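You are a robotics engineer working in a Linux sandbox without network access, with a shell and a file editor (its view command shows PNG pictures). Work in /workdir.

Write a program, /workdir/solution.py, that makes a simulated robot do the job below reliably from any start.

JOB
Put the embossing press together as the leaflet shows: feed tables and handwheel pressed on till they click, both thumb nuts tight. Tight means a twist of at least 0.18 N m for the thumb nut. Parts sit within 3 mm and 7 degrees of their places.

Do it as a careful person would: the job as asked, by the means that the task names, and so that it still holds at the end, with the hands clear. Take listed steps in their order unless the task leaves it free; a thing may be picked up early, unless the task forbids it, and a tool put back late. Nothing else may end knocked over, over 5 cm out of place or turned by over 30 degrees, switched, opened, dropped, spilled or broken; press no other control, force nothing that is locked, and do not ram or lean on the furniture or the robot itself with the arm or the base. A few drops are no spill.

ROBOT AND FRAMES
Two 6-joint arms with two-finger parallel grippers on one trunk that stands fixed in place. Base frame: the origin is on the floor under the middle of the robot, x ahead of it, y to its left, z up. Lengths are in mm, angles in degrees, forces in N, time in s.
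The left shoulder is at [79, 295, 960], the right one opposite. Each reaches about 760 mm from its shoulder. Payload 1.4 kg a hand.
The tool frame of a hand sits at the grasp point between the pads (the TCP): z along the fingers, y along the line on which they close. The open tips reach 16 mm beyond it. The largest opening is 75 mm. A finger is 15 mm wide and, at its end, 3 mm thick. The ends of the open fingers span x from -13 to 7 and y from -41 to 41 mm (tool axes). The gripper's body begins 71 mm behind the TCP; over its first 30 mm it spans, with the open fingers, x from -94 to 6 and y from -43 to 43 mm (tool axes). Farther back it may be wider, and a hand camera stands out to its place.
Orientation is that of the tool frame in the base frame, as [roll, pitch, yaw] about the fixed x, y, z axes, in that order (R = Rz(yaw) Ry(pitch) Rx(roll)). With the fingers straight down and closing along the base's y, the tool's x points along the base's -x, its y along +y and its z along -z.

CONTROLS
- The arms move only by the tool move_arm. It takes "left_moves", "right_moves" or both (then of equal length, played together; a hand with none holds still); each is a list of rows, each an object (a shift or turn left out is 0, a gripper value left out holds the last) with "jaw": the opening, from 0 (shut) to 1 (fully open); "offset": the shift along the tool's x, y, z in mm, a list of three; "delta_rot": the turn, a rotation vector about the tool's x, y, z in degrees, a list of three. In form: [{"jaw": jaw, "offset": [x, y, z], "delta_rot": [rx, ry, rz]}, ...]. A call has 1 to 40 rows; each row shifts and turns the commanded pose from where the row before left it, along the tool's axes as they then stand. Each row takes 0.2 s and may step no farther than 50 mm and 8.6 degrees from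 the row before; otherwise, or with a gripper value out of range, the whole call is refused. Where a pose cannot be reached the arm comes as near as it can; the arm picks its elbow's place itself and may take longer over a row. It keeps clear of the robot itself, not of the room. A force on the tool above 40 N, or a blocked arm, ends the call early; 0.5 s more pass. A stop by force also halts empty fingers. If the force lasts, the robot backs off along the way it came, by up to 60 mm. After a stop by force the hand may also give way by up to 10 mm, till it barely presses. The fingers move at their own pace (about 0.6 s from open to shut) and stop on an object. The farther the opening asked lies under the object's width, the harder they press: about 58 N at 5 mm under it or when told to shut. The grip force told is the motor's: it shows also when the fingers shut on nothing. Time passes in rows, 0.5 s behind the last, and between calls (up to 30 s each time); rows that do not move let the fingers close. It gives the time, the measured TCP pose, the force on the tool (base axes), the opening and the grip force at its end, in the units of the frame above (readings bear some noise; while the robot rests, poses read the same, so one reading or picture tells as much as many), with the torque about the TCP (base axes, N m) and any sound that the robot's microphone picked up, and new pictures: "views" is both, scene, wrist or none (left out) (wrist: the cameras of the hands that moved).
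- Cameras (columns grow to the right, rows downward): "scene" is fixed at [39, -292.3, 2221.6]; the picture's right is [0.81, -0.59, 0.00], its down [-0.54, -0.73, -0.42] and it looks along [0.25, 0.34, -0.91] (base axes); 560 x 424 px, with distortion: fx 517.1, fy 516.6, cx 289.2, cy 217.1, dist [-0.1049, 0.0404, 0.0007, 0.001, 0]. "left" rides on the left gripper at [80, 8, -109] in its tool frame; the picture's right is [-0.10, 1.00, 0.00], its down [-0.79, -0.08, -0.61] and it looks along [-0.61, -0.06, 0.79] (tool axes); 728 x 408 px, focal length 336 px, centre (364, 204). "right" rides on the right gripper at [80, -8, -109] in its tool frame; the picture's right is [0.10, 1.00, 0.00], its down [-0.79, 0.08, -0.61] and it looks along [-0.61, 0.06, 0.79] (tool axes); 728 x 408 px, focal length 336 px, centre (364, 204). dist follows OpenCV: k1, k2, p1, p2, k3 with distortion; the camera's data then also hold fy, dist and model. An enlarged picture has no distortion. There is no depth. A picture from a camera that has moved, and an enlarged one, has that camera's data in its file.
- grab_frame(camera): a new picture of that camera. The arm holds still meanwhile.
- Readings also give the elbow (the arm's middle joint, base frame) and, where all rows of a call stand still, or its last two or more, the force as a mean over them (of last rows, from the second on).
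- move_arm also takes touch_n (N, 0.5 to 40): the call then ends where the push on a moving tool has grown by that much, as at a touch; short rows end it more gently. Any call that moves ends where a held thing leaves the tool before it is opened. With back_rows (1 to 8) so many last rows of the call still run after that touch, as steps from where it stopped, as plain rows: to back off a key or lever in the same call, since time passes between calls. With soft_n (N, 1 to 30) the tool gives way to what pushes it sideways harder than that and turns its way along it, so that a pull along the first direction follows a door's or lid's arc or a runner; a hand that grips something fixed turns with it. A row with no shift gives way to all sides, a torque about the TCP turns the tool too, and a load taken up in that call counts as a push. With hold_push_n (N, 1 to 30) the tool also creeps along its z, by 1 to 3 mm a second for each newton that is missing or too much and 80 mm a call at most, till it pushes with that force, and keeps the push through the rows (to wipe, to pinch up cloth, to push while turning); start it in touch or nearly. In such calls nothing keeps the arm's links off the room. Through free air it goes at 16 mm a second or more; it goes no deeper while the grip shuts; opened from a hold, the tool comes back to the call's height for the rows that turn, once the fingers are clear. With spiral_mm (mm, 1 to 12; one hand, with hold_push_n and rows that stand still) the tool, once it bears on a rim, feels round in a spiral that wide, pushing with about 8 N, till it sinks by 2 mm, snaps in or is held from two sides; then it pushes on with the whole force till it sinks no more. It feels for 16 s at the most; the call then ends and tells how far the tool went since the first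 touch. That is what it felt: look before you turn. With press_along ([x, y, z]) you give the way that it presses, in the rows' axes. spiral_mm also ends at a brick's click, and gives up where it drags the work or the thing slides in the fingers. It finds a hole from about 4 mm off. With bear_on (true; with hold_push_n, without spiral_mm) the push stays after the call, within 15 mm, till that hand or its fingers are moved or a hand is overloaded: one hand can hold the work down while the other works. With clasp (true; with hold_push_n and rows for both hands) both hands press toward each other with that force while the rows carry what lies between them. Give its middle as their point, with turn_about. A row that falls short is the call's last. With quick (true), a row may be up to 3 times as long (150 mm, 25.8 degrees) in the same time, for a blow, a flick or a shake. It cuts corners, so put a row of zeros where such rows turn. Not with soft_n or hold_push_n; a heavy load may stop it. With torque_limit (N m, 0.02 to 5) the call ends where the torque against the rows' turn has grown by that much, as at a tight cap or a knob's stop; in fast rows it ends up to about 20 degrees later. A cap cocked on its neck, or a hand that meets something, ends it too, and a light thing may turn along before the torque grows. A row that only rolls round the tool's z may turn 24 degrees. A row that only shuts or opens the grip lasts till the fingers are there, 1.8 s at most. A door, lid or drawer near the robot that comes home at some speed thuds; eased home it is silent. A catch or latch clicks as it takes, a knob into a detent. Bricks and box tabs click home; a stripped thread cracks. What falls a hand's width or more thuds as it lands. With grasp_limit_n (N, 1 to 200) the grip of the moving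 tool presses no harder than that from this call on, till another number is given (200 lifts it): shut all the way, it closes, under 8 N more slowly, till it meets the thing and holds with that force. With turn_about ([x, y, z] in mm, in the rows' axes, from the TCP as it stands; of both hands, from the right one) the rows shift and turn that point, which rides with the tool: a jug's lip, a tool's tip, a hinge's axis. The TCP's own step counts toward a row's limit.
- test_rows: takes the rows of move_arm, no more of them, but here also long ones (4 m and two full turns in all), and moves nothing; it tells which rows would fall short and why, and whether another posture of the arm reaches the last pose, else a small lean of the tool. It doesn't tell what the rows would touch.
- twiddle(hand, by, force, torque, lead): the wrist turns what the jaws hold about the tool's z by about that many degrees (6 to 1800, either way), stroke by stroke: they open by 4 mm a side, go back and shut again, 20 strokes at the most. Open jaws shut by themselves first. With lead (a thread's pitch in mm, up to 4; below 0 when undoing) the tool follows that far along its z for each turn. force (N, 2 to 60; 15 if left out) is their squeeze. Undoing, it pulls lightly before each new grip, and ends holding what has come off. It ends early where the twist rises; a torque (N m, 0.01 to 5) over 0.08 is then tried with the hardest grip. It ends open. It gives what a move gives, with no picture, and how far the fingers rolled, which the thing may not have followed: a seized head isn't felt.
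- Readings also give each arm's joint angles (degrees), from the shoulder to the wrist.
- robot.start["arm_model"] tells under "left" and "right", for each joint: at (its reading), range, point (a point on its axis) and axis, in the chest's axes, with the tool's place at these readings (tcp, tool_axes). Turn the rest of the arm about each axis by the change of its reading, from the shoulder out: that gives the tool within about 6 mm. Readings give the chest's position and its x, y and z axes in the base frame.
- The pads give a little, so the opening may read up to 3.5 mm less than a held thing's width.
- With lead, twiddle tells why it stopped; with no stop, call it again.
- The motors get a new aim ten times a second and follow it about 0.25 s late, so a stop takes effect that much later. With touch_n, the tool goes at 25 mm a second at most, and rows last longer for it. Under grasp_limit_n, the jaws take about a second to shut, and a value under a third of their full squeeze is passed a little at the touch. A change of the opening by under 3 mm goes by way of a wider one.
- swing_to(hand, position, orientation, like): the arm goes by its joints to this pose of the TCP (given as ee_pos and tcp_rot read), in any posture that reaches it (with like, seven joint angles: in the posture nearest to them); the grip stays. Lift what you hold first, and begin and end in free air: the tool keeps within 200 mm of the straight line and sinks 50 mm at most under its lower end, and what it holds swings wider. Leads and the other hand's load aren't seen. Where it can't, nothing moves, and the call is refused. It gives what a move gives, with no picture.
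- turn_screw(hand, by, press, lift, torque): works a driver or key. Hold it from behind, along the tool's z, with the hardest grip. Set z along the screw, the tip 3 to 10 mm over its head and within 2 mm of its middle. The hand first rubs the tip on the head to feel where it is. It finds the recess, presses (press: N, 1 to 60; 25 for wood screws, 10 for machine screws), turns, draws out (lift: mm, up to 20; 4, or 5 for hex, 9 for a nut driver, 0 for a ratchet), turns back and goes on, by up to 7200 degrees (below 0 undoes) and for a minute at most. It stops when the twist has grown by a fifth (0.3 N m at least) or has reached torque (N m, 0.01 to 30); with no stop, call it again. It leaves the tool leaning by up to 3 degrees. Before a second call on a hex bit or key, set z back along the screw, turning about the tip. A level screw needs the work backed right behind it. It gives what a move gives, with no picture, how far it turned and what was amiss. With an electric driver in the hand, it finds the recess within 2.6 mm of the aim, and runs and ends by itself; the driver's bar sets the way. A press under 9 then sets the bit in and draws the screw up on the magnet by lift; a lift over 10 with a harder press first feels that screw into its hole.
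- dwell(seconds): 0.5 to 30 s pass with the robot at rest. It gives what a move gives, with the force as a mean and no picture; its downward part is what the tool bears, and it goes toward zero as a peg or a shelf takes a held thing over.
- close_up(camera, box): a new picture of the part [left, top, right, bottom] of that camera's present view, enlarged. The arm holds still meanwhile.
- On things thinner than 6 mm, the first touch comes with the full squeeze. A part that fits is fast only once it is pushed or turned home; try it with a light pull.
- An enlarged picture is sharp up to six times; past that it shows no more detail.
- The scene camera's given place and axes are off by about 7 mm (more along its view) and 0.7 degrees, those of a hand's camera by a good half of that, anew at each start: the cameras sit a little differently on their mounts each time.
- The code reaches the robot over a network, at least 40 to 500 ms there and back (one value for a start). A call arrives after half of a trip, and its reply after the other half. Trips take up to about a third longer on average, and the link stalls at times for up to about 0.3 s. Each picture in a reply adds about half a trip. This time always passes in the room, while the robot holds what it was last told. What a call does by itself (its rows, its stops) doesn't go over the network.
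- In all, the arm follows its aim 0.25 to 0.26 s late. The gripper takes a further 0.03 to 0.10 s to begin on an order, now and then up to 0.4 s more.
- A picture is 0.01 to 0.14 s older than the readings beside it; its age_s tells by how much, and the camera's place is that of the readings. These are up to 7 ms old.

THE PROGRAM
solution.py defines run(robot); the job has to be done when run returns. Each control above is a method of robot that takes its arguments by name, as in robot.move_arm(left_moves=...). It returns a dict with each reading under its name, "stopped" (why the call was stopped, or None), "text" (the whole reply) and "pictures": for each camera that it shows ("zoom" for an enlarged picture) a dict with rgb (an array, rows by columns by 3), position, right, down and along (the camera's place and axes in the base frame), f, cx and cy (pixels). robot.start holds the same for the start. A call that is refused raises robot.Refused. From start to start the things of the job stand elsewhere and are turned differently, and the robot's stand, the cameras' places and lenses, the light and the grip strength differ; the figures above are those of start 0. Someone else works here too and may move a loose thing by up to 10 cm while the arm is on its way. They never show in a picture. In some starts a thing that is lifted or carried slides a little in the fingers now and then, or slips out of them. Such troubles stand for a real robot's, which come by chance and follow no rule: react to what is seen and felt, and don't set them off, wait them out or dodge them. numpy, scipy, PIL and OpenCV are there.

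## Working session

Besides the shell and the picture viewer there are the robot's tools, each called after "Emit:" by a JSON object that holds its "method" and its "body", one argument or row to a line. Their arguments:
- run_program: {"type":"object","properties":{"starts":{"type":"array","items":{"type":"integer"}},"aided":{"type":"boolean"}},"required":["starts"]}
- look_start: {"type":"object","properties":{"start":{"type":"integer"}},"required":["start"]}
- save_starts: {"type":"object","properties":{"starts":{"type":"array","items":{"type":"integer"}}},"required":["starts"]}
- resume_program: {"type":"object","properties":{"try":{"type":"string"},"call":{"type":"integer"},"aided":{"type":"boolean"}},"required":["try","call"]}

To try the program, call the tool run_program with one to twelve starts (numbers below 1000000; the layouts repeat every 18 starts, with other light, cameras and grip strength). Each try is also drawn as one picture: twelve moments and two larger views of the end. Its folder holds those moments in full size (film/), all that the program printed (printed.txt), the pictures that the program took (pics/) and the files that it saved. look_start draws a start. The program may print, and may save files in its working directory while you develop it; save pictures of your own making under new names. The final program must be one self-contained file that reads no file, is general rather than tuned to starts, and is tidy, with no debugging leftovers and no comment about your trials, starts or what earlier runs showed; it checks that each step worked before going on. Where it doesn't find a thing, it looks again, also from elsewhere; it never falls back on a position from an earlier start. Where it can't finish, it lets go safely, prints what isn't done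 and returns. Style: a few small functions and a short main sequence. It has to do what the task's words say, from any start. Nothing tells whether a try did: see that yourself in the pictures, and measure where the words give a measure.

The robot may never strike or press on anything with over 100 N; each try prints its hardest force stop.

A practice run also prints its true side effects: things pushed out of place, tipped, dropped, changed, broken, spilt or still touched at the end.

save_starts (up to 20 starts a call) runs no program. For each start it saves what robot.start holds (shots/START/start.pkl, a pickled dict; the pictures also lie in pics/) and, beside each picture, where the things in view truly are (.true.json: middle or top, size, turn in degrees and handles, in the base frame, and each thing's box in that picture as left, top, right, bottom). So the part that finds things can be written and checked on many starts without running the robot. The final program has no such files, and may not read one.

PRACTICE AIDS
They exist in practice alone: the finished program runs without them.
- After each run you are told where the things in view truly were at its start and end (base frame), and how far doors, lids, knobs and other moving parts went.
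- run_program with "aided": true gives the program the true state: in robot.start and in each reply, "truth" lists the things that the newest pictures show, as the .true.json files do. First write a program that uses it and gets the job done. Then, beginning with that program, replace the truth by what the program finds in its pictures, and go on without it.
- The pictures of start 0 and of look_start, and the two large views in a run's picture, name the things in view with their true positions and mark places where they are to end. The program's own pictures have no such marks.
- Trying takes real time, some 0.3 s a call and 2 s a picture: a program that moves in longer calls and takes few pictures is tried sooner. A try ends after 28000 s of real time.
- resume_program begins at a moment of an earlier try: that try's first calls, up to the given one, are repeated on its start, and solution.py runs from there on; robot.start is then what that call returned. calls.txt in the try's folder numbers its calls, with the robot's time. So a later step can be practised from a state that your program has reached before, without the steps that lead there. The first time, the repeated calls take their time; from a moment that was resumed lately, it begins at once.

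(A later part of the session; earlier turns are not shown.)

View /workdir/dev/a.png

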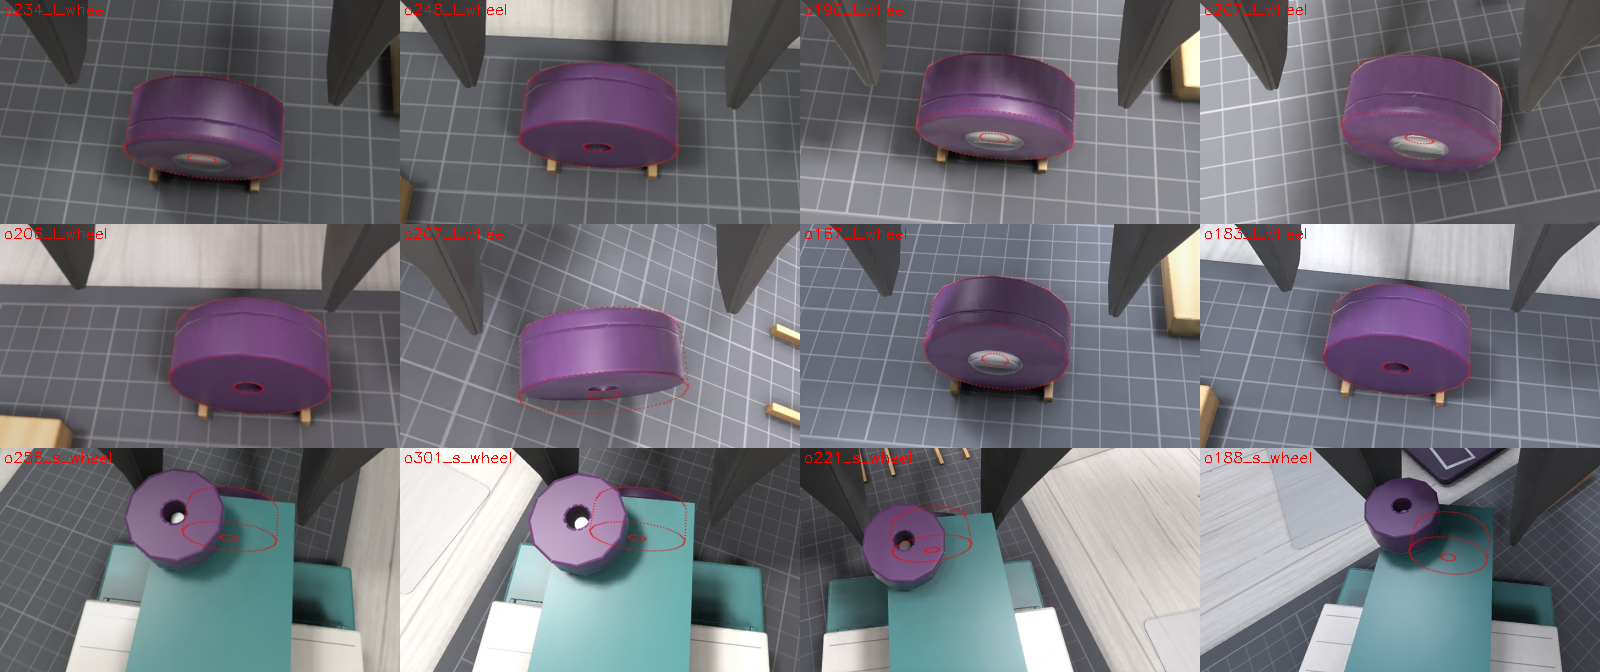

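```bash
cd /workdir; wc src/*; cat src/10_geometry.py src/20_vision.py src/30_search.py
```

```text
  213  1287  9572 src/10_geometry.py
  128   872  6527 src/20_vision.py
  195  1250  9405 src/30_search.py
  231  1512 12307 src/40_hand.py
  145  1002  6717 src/50_plan.py
  159  1070  8722 src/60_scene.py
  187  1182  9259 src/70_handling.py
  243  1277 10970 src/80_fitting.py
   96   369  3525 src/90_main.py
 1597  9821 77004 total
"""Puts the embossing press together.

Every part is a union of convex solids. The solids serve twice: their edges are
fitted to the hand cameras' pictures, and they keep planned hand poses clear.
Poses are 4x4 matrices in the base frame, in mm; angles are in degrees.
"""
from contextlib import suppress
from dataclasses import dataclass
from functools import lru_cache
from itertools import product

import cv2
import numpy as np
from scipy.optimize import least_squares
from scipy.spatial import ConvexHull
from scipy.spatial.transform import Rotation


# ---------------------------------------------------------------- poses and solids

def pose(p=(0, 0, 0), R=np.eye(3)):
    T = np.eye(4)
    T[:3, :3], T[:3, 3] = R, p
    return T


def shift(x=0, y=0, z=0):
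    return pose((x, y, z))


def spin(vector):
    """The rotation by a vector in radians, as a pose."""
    return pose(R=cv2.Rodrigues(np.asarray(vector, float))[0])


def turn(axis, degrees):
    return spin(np.eye(3)["xyz".index(axis)] * np.radians(degrees))


def inv(T):
    return pose(-T[:3, :3].T @ T[:3, 3], T[:3, :3].T)


def apply(T, points):
    return np.asarray(points, float) @ T[:3, :3].T + T[:3, 3]


def gap(A, B):
    """The shift and the turn (radians) that lead from pose B to pose A, in base axes."""
    return np.r_[A[:3, 3] - B[:3, 3], Rotation.from_matrix(A[:3, :3] @ B[:3, :3].T).as_rotvec()]


def nudge(T, step):
    return pose(T[:3, 3] + step[:3], spin(step[3:])[:3, :3] @ T[:3, :3])


def moved(T, by):
    return pose(by) @ T


def unit(v):
    return v / (np.linalg.norm(v, axis=-1, keepdims=True) + 1e-12)


def apart(A, B):
    """The distance and the angle between two poses."""
    way = gap(A, B)
    return np.linalg.norm(way[:3]), np.degrees(np.linalg.norm(way[3:]))


def box(x0, x1, y0, y1, z0, z1):
    return np.array(list(product((x0, x1), (y0, y1), (z0, z1))), float)


def ring(radius, z, x=0, y=0, sides=28):
    a = np.arange(sides) * 2 * np.pi / sides
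    return np.c_[x + radius * np.cos(a), y + radius * np.sin(a), np.full(sides, float(z))]


def rod(radius, z0, z1, x=0, y=0, sides=28):
    return np.vstack([ring(radius, z, x, y, sides) for z in (z0, z1)])


def along_x(points):
    return points[:, [2, 0, 1]]


def prism(x0, x1, outline):
    return np.array([(x, y, z) for x in (x0, x1) for y, z in outline], float)


def paired(solids):
    return solids + [s * [-1, -1, 1] for s in solids]


class Shape:
    """Convex solids and lines drawn on them, with sample points along all their edges."""

    def __init__(self, solids, lines=(), spacing=1.5):
        self.solids, self.lines, self.planes, edges = solids, lines, [], []
        self.corners = np.vstack([*solids, *(points for points, _ in lines)])
        self.middle, self.half = (self.corners.min(0) + self.corners.max(0)) / 2, np.ptp(self.corners, axis=0) / 2
        self.radius = np.linalg.norm(self.half)
        for corners in solids:
            hull = ConvexHull(corners)
            normals = hull.equations[:, :3]
            self.planes.append(np.unique(hull.equations.round(5) + 0.0, axis=0))
            edges += [(*corners[np.delete(hull.simplices[f], k)], normals[f], normals[g])
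                      for (f, k), g in np.ndenumerate(hull.neighbors)
                      if g > f and normals[f] @ normals[g] < 0.9999]
        edges += [(points[i - 1], points[i], normal, normal) for points, normal in lines
                  for i in range(len(points) == 2, len(points))]
        samples = [(a + (b - a) * (k + 0.5) / n, unit(b - a), left, right) for a, b, left, right in edges
                   for n in [max(1, round(np.linalg.norm(b - a) / spacing))] for k in range(n)]
        P, D, A, B = np.array(samples, float).transpose(1, 0, 2)
        cos = (A * B).sum(1, keepdims=True)
        over_a = self.depth(P + 0.05 * A - 0.15 * unit(B - cos * A)) > 0
        over_b = self.depth(P + 0.05 * B - 0.15 * unit(A - cos * B)) > 0
        beyond = self.depth(P + 0.1 * (A + B)) > 0
        real = ~(over_a | over_b | beyond) | ((over_a != over_b) & beyond)
        self.points, self.runs, self.faces = P[real], D[real], (A[real], B[real])
        self.round = ((cos > 0.86) & (cos < 0.9999))[real, 0]

    def depth(self, points):
        """How deep the points lie inside; below zero outside."""
        inside = [-(points @ q[:, :3].T + q[:, 3]).max(-1) for q in self.planes]
        return np.max(inside + [np.full(points.shape[:-1], -1e3)], axis=0)

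    def hides(self, eye, points, grown=-0.12):
        hidden = np.zeros(len(points), bool)
        for q in self.planes:
            rate = (points - eye) @ q[:, :3].T + 1e-12
            t = (grown - q[:, :3] @ eye - q[:, 3]) / rate
            hidden |= np.where(rate < 0, t, 0).max(1) < np.where(rate > 0, t, 1).min(1).clip(max=1)
        return hidden

    def edges_from(self, eye, outline_only=False):
        """The indices of the edge samples that show from a point."""
        a, b = (((eye - self.points) * normal).sum(1) > 0 for normal in self.faces)
        facing = np.flatnonzero(np.where(self.round | outline_only, a != b, a | b))
        return facing[~self.hides(eye, self.points[facing])]


def joined(pieces):
    """One shape from several (shape, pose)."""
    return Shape([apply(T, corners) for shape, T in pieces for corners in shape.solids],
                 [(apply(T, points), T[:3, :3] @ normal) for shape, T in pieces for points, normal in shape.lines], spacing=2)


def clearance(shape, T, obstacles, enough=12):
    """The smallest distance from a shape to any of the (shape, pose) obstacles, up to `enough`."""
    for other, U in obstacles:
        if np.linalg.norm(apply(T, shape.middle) - apply(U, other.middle)) < shape.radius + other.radius + enough:
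            for a, b, relative in ((shape, other, inv(U) @ T), (other, shape, inv(T) @ U)):
                points = apply(relative, a.points)
                points = points[(np.abs(points - b.middle) < b.half + max(enough, 0)).all(1)]
                enough = min(enough, -b.depth(points).max(initial=-enough))
    return enough


# ---------------------------------------------------------------- the kit and the gripper
# The frame's origin is under the middle of its base; x runs along the rollers, z up.

def frame_shape():
    half = [box(44.1, 56, -21.5, 21.5, 12, 25.2),
            np.vstack([rod(3, 77.2, 94, 50, 13.5, 16), ring(1.6, 96, 50, 13.5, 16)])]
    for s in (1, -1):
        half += [prism(44.1, 56, [(s * 5.5, 25.2), (s * 21.5, 25.2), (s * 21.5, 77.2), (s * 7.5, 77.2), (s * 5.5, 75.2)]),
                 prism(44.1, 56, [(s * 21.5, 12), (s * 30, 12), (s * 21.5, 34)]),
                 box(s * 29.7, s * 32.5, 13.6, 60.6, 12, 16.5),
                 box(-29.7, 29.7, 37.1 + s * 20.7, 37.1 + s * 23.5, 12, 16.5)]
    return Shape([box(-62, 62, -66, 66, 0.7, 12)] + paired(half), spacing=2)


ROLLER = [along_x(rod(13.95, -36.1, 36.1)), along_x(rod(8, -43, 43))]
SHAPES = {
    "frame": frame_shape(),
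    "table": Shape([box(-29, 29, -20, 20, -15.2, 15.2)]),
    "steel": Shape(ROLLER + [along_x(rod(5, -62, 63)), along_x(rod(7.9, 63, 66)),
                             along_x(np.vstack([rod(4, 66, 76.4), ring(2.8, 77.9)]))]),
    "brass": Shape(ROLLER + [along_x(rod(5, -62, 62))]),
    "block": Shape([box(-6.9, 6.9, -4.6, 4.6, -9.15, 9.15)] + paired([box(6.9, 10.4, -9.65, 9.65, -5.5, 5.5)]), spacing=1),
    "bridge": Shape([box(-64, 64, -21.9, 21.9, 0, 7.9)] + paired([box(45.5, 54.5, -4.3, 4.3, -11.6, 0)]),
                    [(ring(3.5, 7.9, 50 * s, 13.5 * s, 16), (0, 0, 1)) for s in (1, -1)]),
    "nut": Shape([apply(turn("z", 15), rod(13.85, -5.85, 5.85, sides=12)), rod(6.9, -10, -5.85)],
                 [(ring(3.4, 5.85, sides=12), (0, 0, 1)), (ring(3.4, -10, sides=12), (0, 0, -1))], spacing=1),
    "wheel": Shape([along_x(apply(turn("z", 11.25), np.vstack([rod(23.85, -8.6, 6.6, sides=16), ring(23.5, 8.6, sides=16)])))],
                   [(along_x(ring(4.3, -8.6)), (-1, 0, 0)), (along_x(ring(9, 9.3)), (1, 0, 0))]),
    "board": Shape([box(-110, 110, -285, 285, -6, 0)], spacing=5),
    "bench": Shape([box(-900, 900, -900, 900, -200, -6)], spacing=900),
    "rest": Shape([rod(38, 0, 14, sides=12)], spacing=6),
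    "leaflet": Shape([np.array([(24, 309, -6), (-133, 699, -6), *((x, y, z) for x, y in ((203, 381), (46, 771)) for z in (-6, 260))])],
                     spacing=15),
    "trunk": Shape([box(0, 166, -700, 700, 785, 864), rod(72, 860, 1100, 60, 300, 12), rod(72, 860, 1100, 60, -300, 12)], spacing=15),
}

FINGER_LINES = [[(7, 1.95, 13), (7.4, 5.15, -6)], [(7.4, 5.9, -12), (7.4, 16, -36)],
                [(-15.7, 0.6, 9), (-37.6, 0.6, -25)], [(6, 0.6, 15), (6, 2.6, 15)]]
FINGER_SECTIONS = [(15, -4, 2.5), (-9, -26, 5.7), (-35, -62, 15.5), (-46, -94, 20.5), (-60, -94, 21)]  # z, back, thickness


def on_both_fingers(points, opening):
    return [(np.array(points, float) + [0, opening / 2, 0]) * [1, s, 1] for s in (1, -1)]


@lru_cache(None)
def gripper_shape(*openings, whole=False):
    """The room that the fingers take at these openings, and their body; the whole hand also has the camera and the wrist."""
    sections = [list(product((7.3, back), (0, thick), (z,))) for z, back, thick in FINGER_SECTIONS]
    fingers = [np.vstack(places) for a, b in zip(sections, sections[1:])
               for places in zip(*(on_both_fingers(a + b, opening) for opening in openings))]
    rest = [box(0, 104, -24, 24, -135, -100), box(-82, -6, -38, 38, -240, -100)] if whole else []
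    return Shape(fingers + [box(-94, 0, -43, 43, -100, -54)] + rest, spacing=4)


# ---------------------------------------------------------------- fitting shapes to pictures

class View:
    """A hand camera's picture. `eye` is the camera's pose; `screens` are (shape, pose) that hide things."""

    def __init__(self, picture, eye, screens=()):
        self.rgb, self.f, self.eye, self.screens = picture["rgb"], picture["f"], eye, list(screens)
        self.centre = np.array([picture["cx"], picture["cy"]]) - 0.5
        self.size = np.array(self.rgb.shape[1::-1])
        self.image = np.log(cv2.GaussianBlur(self.rgb.astype(np.float32), (0, 0), 0.7) + 25)
        self.cache = {}

    def pixels(self, points):
        local = apply(inv(self.eye), points)
        return self.f * local[..., :2] / np.maximum(local[..., 2:], 1) + self.centre

    def ray(self, pixel):
        return unit(self.eye[:3, :3] @ np.r_[(pixel - self.centre) / self.f, 1])

    def shows(self, points, screens=()):
        u = self.pixels(points)
        free = (u > 3).all(1) & (u < self.size - 4).all(1)
        for shape, T in [*self.screens, *screens]:
            if free.any():
                free[free] = ~shape.hides(apply(inv(T), self.eye[:3, 3]), apply(inv(T), points[free]), 0.5)
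        return free

    def edges(self, shape, T, screens=(), outline_only=False):
        """The visible edge samples: their indices, pixels and normals in the picture."""
        k = shape.edges_from(apply(inv(T), self.eye[:3, 3]), outline_only)
        k = k[self.shows(apply(T, shape.points[k]), screens)]
        u = self.pixels(apply(T, shape.points[k]))
        run = unit(self.pixels(apply(T, shape.points[k] + 0.1 * shape.runs[k])) - u)
        return k, u, run[:, ::-1] * [-1, 1]

    def steps(self, u, normals, reach):
        """Where the colour steps along each normal, and by how much."""
        r = np.arange(-reach - 2, reach + 3)
        profile = 0
        for aside in (-1.5, 0, 1.5):
            grid = ((u + aside * normals[:, ::-1] * [1, -1])[:, None] + r[:, None] * normals[:, None]).astype(np.float32)
            profile = profile + cv2.remap(self.image, grid, None, cv2.INTER_LINEAR, borderMode=cv2.BORDER_REPLICATE) / 3
        slope = np.linalg.norm(profile[:, 2:] - profile[:, :-2], axis=2)
        a, b, c = slope[:, :-2], slope[:, 1:-1], slope[:, 2:]
        peak = (b > a) & (b >= c)
        return r[2:-2] + peak * 0.5 * (a - c) / np.minimum(a - 2 * b + c, -1e-9), peak * b


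PAD = 160   # pixels round the edge maps


@dataclass
class Fit:
    T: np.ndarray
    score: float = 0.0
    weight: np.ndarray = None   # how firmly the picture fixes the pose
    count: int = 0              # of the edge samples in view


def best(fits):
    return max(fits, key=lambda found: found.score)


def direction(normals, bins):
    return np.round(np.arctan2(normals[:, 1], normals[:, 0]) / np.pi * bins).astype(int) % bins


def fit(view, shape, T, doubt=(20, 20, 20, 10, 10, 10), axes=np.eye(3), screens=(), ranges=(6, 3.5, 2, 1.2),
        contrast=0.12, outline_only=False, expected=None):
    """Pull a shape's edges onto the picture's. `doubt` is the spread of the expected pose along and about `axes`."""
    expected = T if expected is None else expected
    both = np.kron(np.eye(2), axes)
    prior = both @ np.diag(12 / np.r_[doubt[:3], np.radians(doubt[3:])] ** 2) @ both.T
    R, eye = view.eye[:3, :3], view.eye[:3, 3]
    for spread in ranges:
        k, start, normals = view.edges(shape, T, screens, outline_only)
        if len(k) < 12:
            return Fit(T)
        at, strength = view.steps(start, normals, int(2.5 * spread) + 1)
        strength = strength ** 2 / (strength ** 2 + contrast ** 2)
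        for _ in range(5):
            points = apply(T, shape.points[k])
            off = at - ((view.pixels(points) - start) * normals).sum(1)[:, None]
            pull = strength * np.exp(-0.5 * (off / spread) ** 2)
            chosen = np.arange(len(k)), pull.argmax(1)
            local = (points - eye) @ R
            rate = (np.c_[normals, -(normals * local[:, :2]).sum(1) / local[:, 2]] * view.f / local[:, 2:]) @ R.T
            J = np.c_[rate, np.cross(points - T[:3, 3], rate)]
            weighted = J.T * pull[chosen] / spread ** 2
            T = nudge(T, np.linalg.solve(weighted @ J + prior, weighted @ off[chosen] + prior @ gap(expected, T)))
    return Fit(T, pull[chosen].mean(), weighted @ J, len(k))


def edge_maps(view, bins=8):
    """For each direction of a normal, how much of an edge lies near each pixel."""
    if "edges" not in view.cache:
        gx, gy = (cv2.Sobel(view.image, -1, k, 1 - k) / 4 for k in (1, 0))
        maps = []
        for a in np.arange(bins) * np.pi / bins:
            across, along = (np.linalg.norm(gx * np.cos(b) + gy * np.sin(b), axis=2) for b in (a, a + np.pi / 2))
            m = np.maximum(across - 1.5 * along, 0).astype(np.float32) ** 2
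            maps.append(cv2.GaussianBlur(cv2.dilate(m / (m + 0.15 ** 2), np.ones((3, 3))), (0, 0), 1.5))
        view.cache["edges"] = np.pad(maps, ((0, 0), (PAD, PAD), (PAD, PAD)))
    return view.cache["edges"]


def slide(view, shape, T, reach, screens=()):
    """Shift a shape across the picture, by up to `reach` mm, to where its edges match best."""
    eye, centre = view.eye[:3, 3], apply(T, shape.middle)
    maps, reach = edge_maps(view), min(int(reach * view.f / np.linalg.norm(centre - eye)), PAD)
    _, u, normals = view.edges(shape, T, screens)
    every = len(u) // 250 + 1
    votes = np.zeros((2 * reach + 1,) * 2, np.float32)
    for (x, y), b in zip(u[::every].round().astype(int) + PAD, direction(normals[::every], len(maps))):
        votes += maps[b, y - reach:y + reach + 1, x - reach:x + reach + 1]
    y, x = np.unravel_index(votes.argmax(), votes.shape)
    swing = spin(np.cross(unit(centre - eye), view.ray(view.pixels(centre) + [x - reach, y - reach])))
    return Fit(pose(eye) @ swing @ pose(-eye) @ T, votes.max() / max(len(u[::every]), 12))


def locate(view, shape, T, reach, screens=(), doubt=(6, 6, 6, 2.5, 2.5, 3), axes=np.eye(3)):
    """Find a shape that lies within `reach` mm of its expected pose; far searches also try it rolled and nearer or farther."""
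    ray = unit(apply(T, shape.middle) - view.eye[:3, 3])
    tries = product((0, -5, 5), (0, -4, 4)) if reach > 8 else [(0, 0)]
    slid = [slide(view, shape, nudge(T, np.r_[ray * depth, ray * np.radians(roll)]), reach, screens) for depth, roll in tries]
    return best(fit(view, shape, start.T, doubt, axes, screens) for start in sorted(slid, key=lambda found: -found.score)[:3])


# ---------------------------------------------------------------- searching pictures

BOARD_HEIGHT = 766
CELL = 2.5      # mm, of the map of the table
MAP = np.stack(np.meshgrid(np.arange(150, 750, CELL), np.arange(-550, 550, CELL), BOARD_HEIGHT, indexing="ij"), -1)[:, :, 0]


def silhouette(view, things):
    """The pixels that these (shape, pose) cover."""
    mask = np.zeros(view.rgb.shape[:2], np.uint8)
    for shape, T in things:
        for corners in shape.solids:
            cv2.fillConvexPoly(mask, cv2.convexHull(view.pixels(apply(T, corners)).clip(-9999, 9999).astype(np.int32)), 1)
    return mask


def from_above(view, known=()):
    """The picture's colours on the map, and where on the map neither the hand nor a known thing is in the way."""
    free, u = cv2.erode(1 - silhouette(view, [*view.screens, *known]), np.ones((7, 7))), view.pixels(MAP).astype(np.float32)
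    return cv2.remap(view.image, u, None, cv2.INTER_LINEAR), cv2.remap(free, u, None, cv2.INTER_NEAREST) > 0


def blur(mask, mm):
    return cv2.GaussianBlur(mask.astype(np.float32), (0, 0), mm / CELL)


def peak(heat):
    return MAP[np.unravel_index(heat.argmax(), heat.shape)]


def on_board(points, board, margin=0):
    return (np.abs(apply(inv(board), points)[..., :2]) < SHAPES["board"].half[:2] + margin).all(-1)


def spot_board(view):
    """The dark rectangle on the bright table."""
    colours, free = from_above(view)
    if free.mean() < 0.1:
        return Fit(np.eye(4))
    light = colours.mean(2) - np.percentile(colours.mean(2)[free], 90)
    grey = free & (np.ptp(colours - np.median(colours[free], axis=0), axis=2) < 0.22)
    dark = (grey & (light < -0.4) & (light > -1.3)) * 1.0 - (grey & (light > -0.3))
    fits = []
    for yaw in (-8, 0, 8):
        T = pose(MAP.mean((0, 1))) @ turn("z", yaw)
        pattern = 2.0 * on_board(MAP, T) - on_board(MAP, T, 40)
        heat = cv2.filter2D(dark, -1, pattern, borderType=cv2.BORDER_CONSTANT)
        fits.append(fit_board(view, pose(peak(heat)) @ turn("z", yaw)))
    return max(fits, key=lambda f: f.score)


def fit_board(view, T):
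    return fit(view, SHAPES["board"], T, (40, 40, 30, 5, 5, 5), ranges=(20, 14, 9, 6, 4, 2.5, 1.5), contrast=0.5, outline_only=True)


def board_colour(view, board):
    colours, free = from_above(view)
    bare = free & on_board(MAP, board, -8)
    return np.median(colours[bare] if bare.any() else view.image.reshape(-1, 3), axis=0)


def tinted(tint, colours, light):
    """Which colours have a tint. They count from the board's colour, and their light from that of the surroundings."""
    red, green, blue = np.moveaxis(colours, -1, 0)
    grey = np.ptp(colours, axis=-1) < 0.25
    return {"teal": np.minimum(green, blue) - red > 0.25,
            "purple": (red - green > 0.1) & (blue - green > 0.12),
            "yellow": (red - blue > 0.45) & (green - blue > 0.25),
            "black": grey & (light < -0.3),
            "pale": grey & (light > 0.2)}[tint]


def blobs(view, name, board, known, count):
    """The places near the board where most of a kind's colour lies together."""
    look, (colours, free) = LOOKS[name], from_above(view, known)
    inside, light = on_board(MAP, board), colours.mean(2) * free
    for area in (inside & free, ~inside & free):
        light[area] -= np.median(light[area]) if area.any() else 0
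    light -= (cv2.medianBlur((128 + 80 * light).clip(0, 255).astype(np.uint8), 41) - 128.0) / 80
    if look.tint == "pale":     # on the white table, shaded faces show it
        light = np.where(inside | (light < -0.7), light, 1.7 * abs(light))
    near = on_board(MAP, board, 190) & (np.linalg.norm(MAP - view.eye[:3, 3], axis=2) < 400 + 3 * look.size)
    mask = tinted(look.tint, colours - board_colour(view, board), light) & free & near
    mask = cv2.morphologyEx(mask.astype(np.uint8), cv2.MORPH_OPEN, np.ones((3, 3) if look.size > 30 else (2, 2)))
    heat = (blur(mask, look.size / 3) - blur(mask, look.size)) * (0.6 + 0.4 * blur(on_board(MAP, board, 70), 30))
    for _ in range(count):
        if heat.max() < 0.1:
            return
        place, eye = peak(heat), view.eye[:3, 3]
        heat[np.linalg.norm(MAP - place, axis=2) < max(look.size, 30)] = 0
        yield place + (eye - place) * look.middle / (eye - place)[2]


def lying(shape, R, floor):
    """The pose of a shape that is turned so and touches the floor, over the origin."""
    return shift(z=floor - apply(R, shape.corners)[:, 2].min()) @ R


def floor_gap(shape, T, board):
    """How far a shape hangs over the board or the table; below zero it is sunk in."""
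    corners = apply(T, shape.corners)
    return (corners[:, 2] - board[2, 3] + 6 * ~on_board(corners, board)).min()


def raised_along_sight(view, T, by):
    sight = T[:3, 3] - view.eye[:3, 3]
    return moved(T, sight * by / sight[2])


def merit(view, shape, found, screens):
    """A fit's score, weighed by how clearly the colour steps across its outline, all round and where it is weakest."""
    _, u, normals = view.edges(shape, found.T, screens, outline_only=True)
    if len(u) < 12:
        return 0

    def step(image, pixels):
        sides = cv2.remap(image, np.float32([u + pixels * normals, u - pixels * normals]), None, cv2.INTER_NEAREST,
                          borderMode=cv2.BORDER_REPLICATE)
        return np.linalg.norm((1.0 * sides[0] - sides[1]).reshape(len(u), -1), axis=1)

    width = max(2.5, view.f / 260)
    outer = step(silhouette(view, [(shape, found.T)]), width) > 0
    contrast = np.minimum(step(view.image, width), step(view.image, 0.6 * width))[outer] ** 2
    support, bins = contrast / (contrast + 0.2 ** 2), direction(normals[outer], 4)
    parts = [support[bins == b].mean() for b in set(bins) if np.mean(bins == b) > 0.12]
    return found.score * (support.mean() + min(parts)) / 2 if parts else 0


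def recognise(view, name, shape, place, board, known):
    """The best fit of a shape near a place, of all the ways in which it can lie."""
    eye, look, slid = view.eye[:3, 3], LOOKS[name], []
    floor = board[2, 3] - (0 if on_board(place, board, 15) else 6)
    for rest, period in look.rests:
        for yaw in np.arange(0, period, 10 if shape.radius > 60 else 15):
            T = lying(shape, turn("z", yaw) @ rest, floor)
            middle = apply(T, shape.middle)
            T = moved(T, place + (eye - place) * (middle - place)[2] / (eye - place)[2] - middle)
            slid.append(slide(view, shape, T, look.size / 2, known))
    fits = [fit(view, shape, start.T, (12, 12, 12, 9, 9, 9), screens=known, ranges=(9, 6, 3.5, 2, 1.2))
            for start in sorted(slid, key=lambda found: -found.score)[:12]]
    return max(fits, key=lambda found: merit(view, shape, found, known))


def belief(view, name, found, known, grey):
    """From 1 up, a fit is as clear as a good one of its kind, mostly in sight and filled with its kind's colour."""
    shape, look = SHAPES[name], LOOKS[name]
    colours = view.image[silhouette(view, [(shape, found.T)]) > silhouette(view, view.screens)] - grey
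    if not found.count or not len(colours):
        return 0
    seen = found.count / len(shape.edges_from(apply(inv(found.T), view.eye[:3, 3])))
    share = tinted(look.tint, colours, colours.mean(1)).mean()
    return merit(view, shape, found, known) / look.clear * min(1, seen / 0.9) * min(1, share / look.share)


def lettering(view, frame):
    """Evidence that the maker's name is on the side of the frame that the leaflet shows in front."""
    evidence, spots = 0, np.array(list(product(np.arange(-55, 55, 0.7), [66], (5, 6, 7, 8))))
    for side in (-1, 1):
        face = apply(frame, spots * [1, side, 1])
        facing, shown = unit(view.eye[:3, 3] - face.mean(0)) @ frame[:3, 1] * side, view.shows(face)
        if facing > 0.2 and shown.mean() > 0.8:
            red, green, _ = cv2.remap(view.image, view.pixels(face[shown]).astype(np.float32)[None], None, cv2.INTER_LINEAR)[0].T
            teal, out = green - red, abs(spots[shown, 0])
            lettered = np.mean(teal[out < 24] < 0.55 * np.median(teal[out > 33])) > 0.12
            evidence += facing * (-side if lettered else side)
    return evidence


@dataclass
class Look:
    """How a kind of thing looks when it lies about."""
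    tint: str
    size: float
    middle: float           # the height of its middle over the board
    clear: float = 0.5      # the merit of a good fit
    share: float = 0.8      # of its pixels that have the tint
    rests: tuple = ()       # the ways it can lie, each with the turn after which it looks the same


LEVEL = np.eye(4)
SURE = 0.45     # the score from which a fit near the expected pose counts
LOOKS = {
    "frame": Look("teal", 110, 25, rests=[(LEVEL, 180)]),
    "bridge": Look("teal", 60, 15, 0.65, 0.8, [(LEVEL, 180)]),
    "wheel": Look("purple", 45, 24, 0.5, 0.9, [(LEVEL, 360)]),
    "nut": Look("purple", 28, 9, 0.42, 0.85, [(LEVEL, 30), (turn("x", 31), 360)]),
    "brass": Look("yellow", 45, 14, 0.4, 0.5, [(LEVEL, 180)]),
    "steel": Look("pale", 50, 14, 0.36, 0.35, [(LEVEL, 360)]),
    "table": Look("pale", 50, 15, 0.48, 0.65, [(LEVEL, 180), (turn("x", 10), 360), (turn("y", 9), 360)]),
    "block": Look("black", 24, 9, 0.42, 0.45, [(LEVEL, 180), (turn("x", 30), 360), (turn("y", 40), 360), (turn("y", 90), 180),
                                               (turn("x", 90), 180)]),
    "rest": Look("yellow", 45, 10),
}
```

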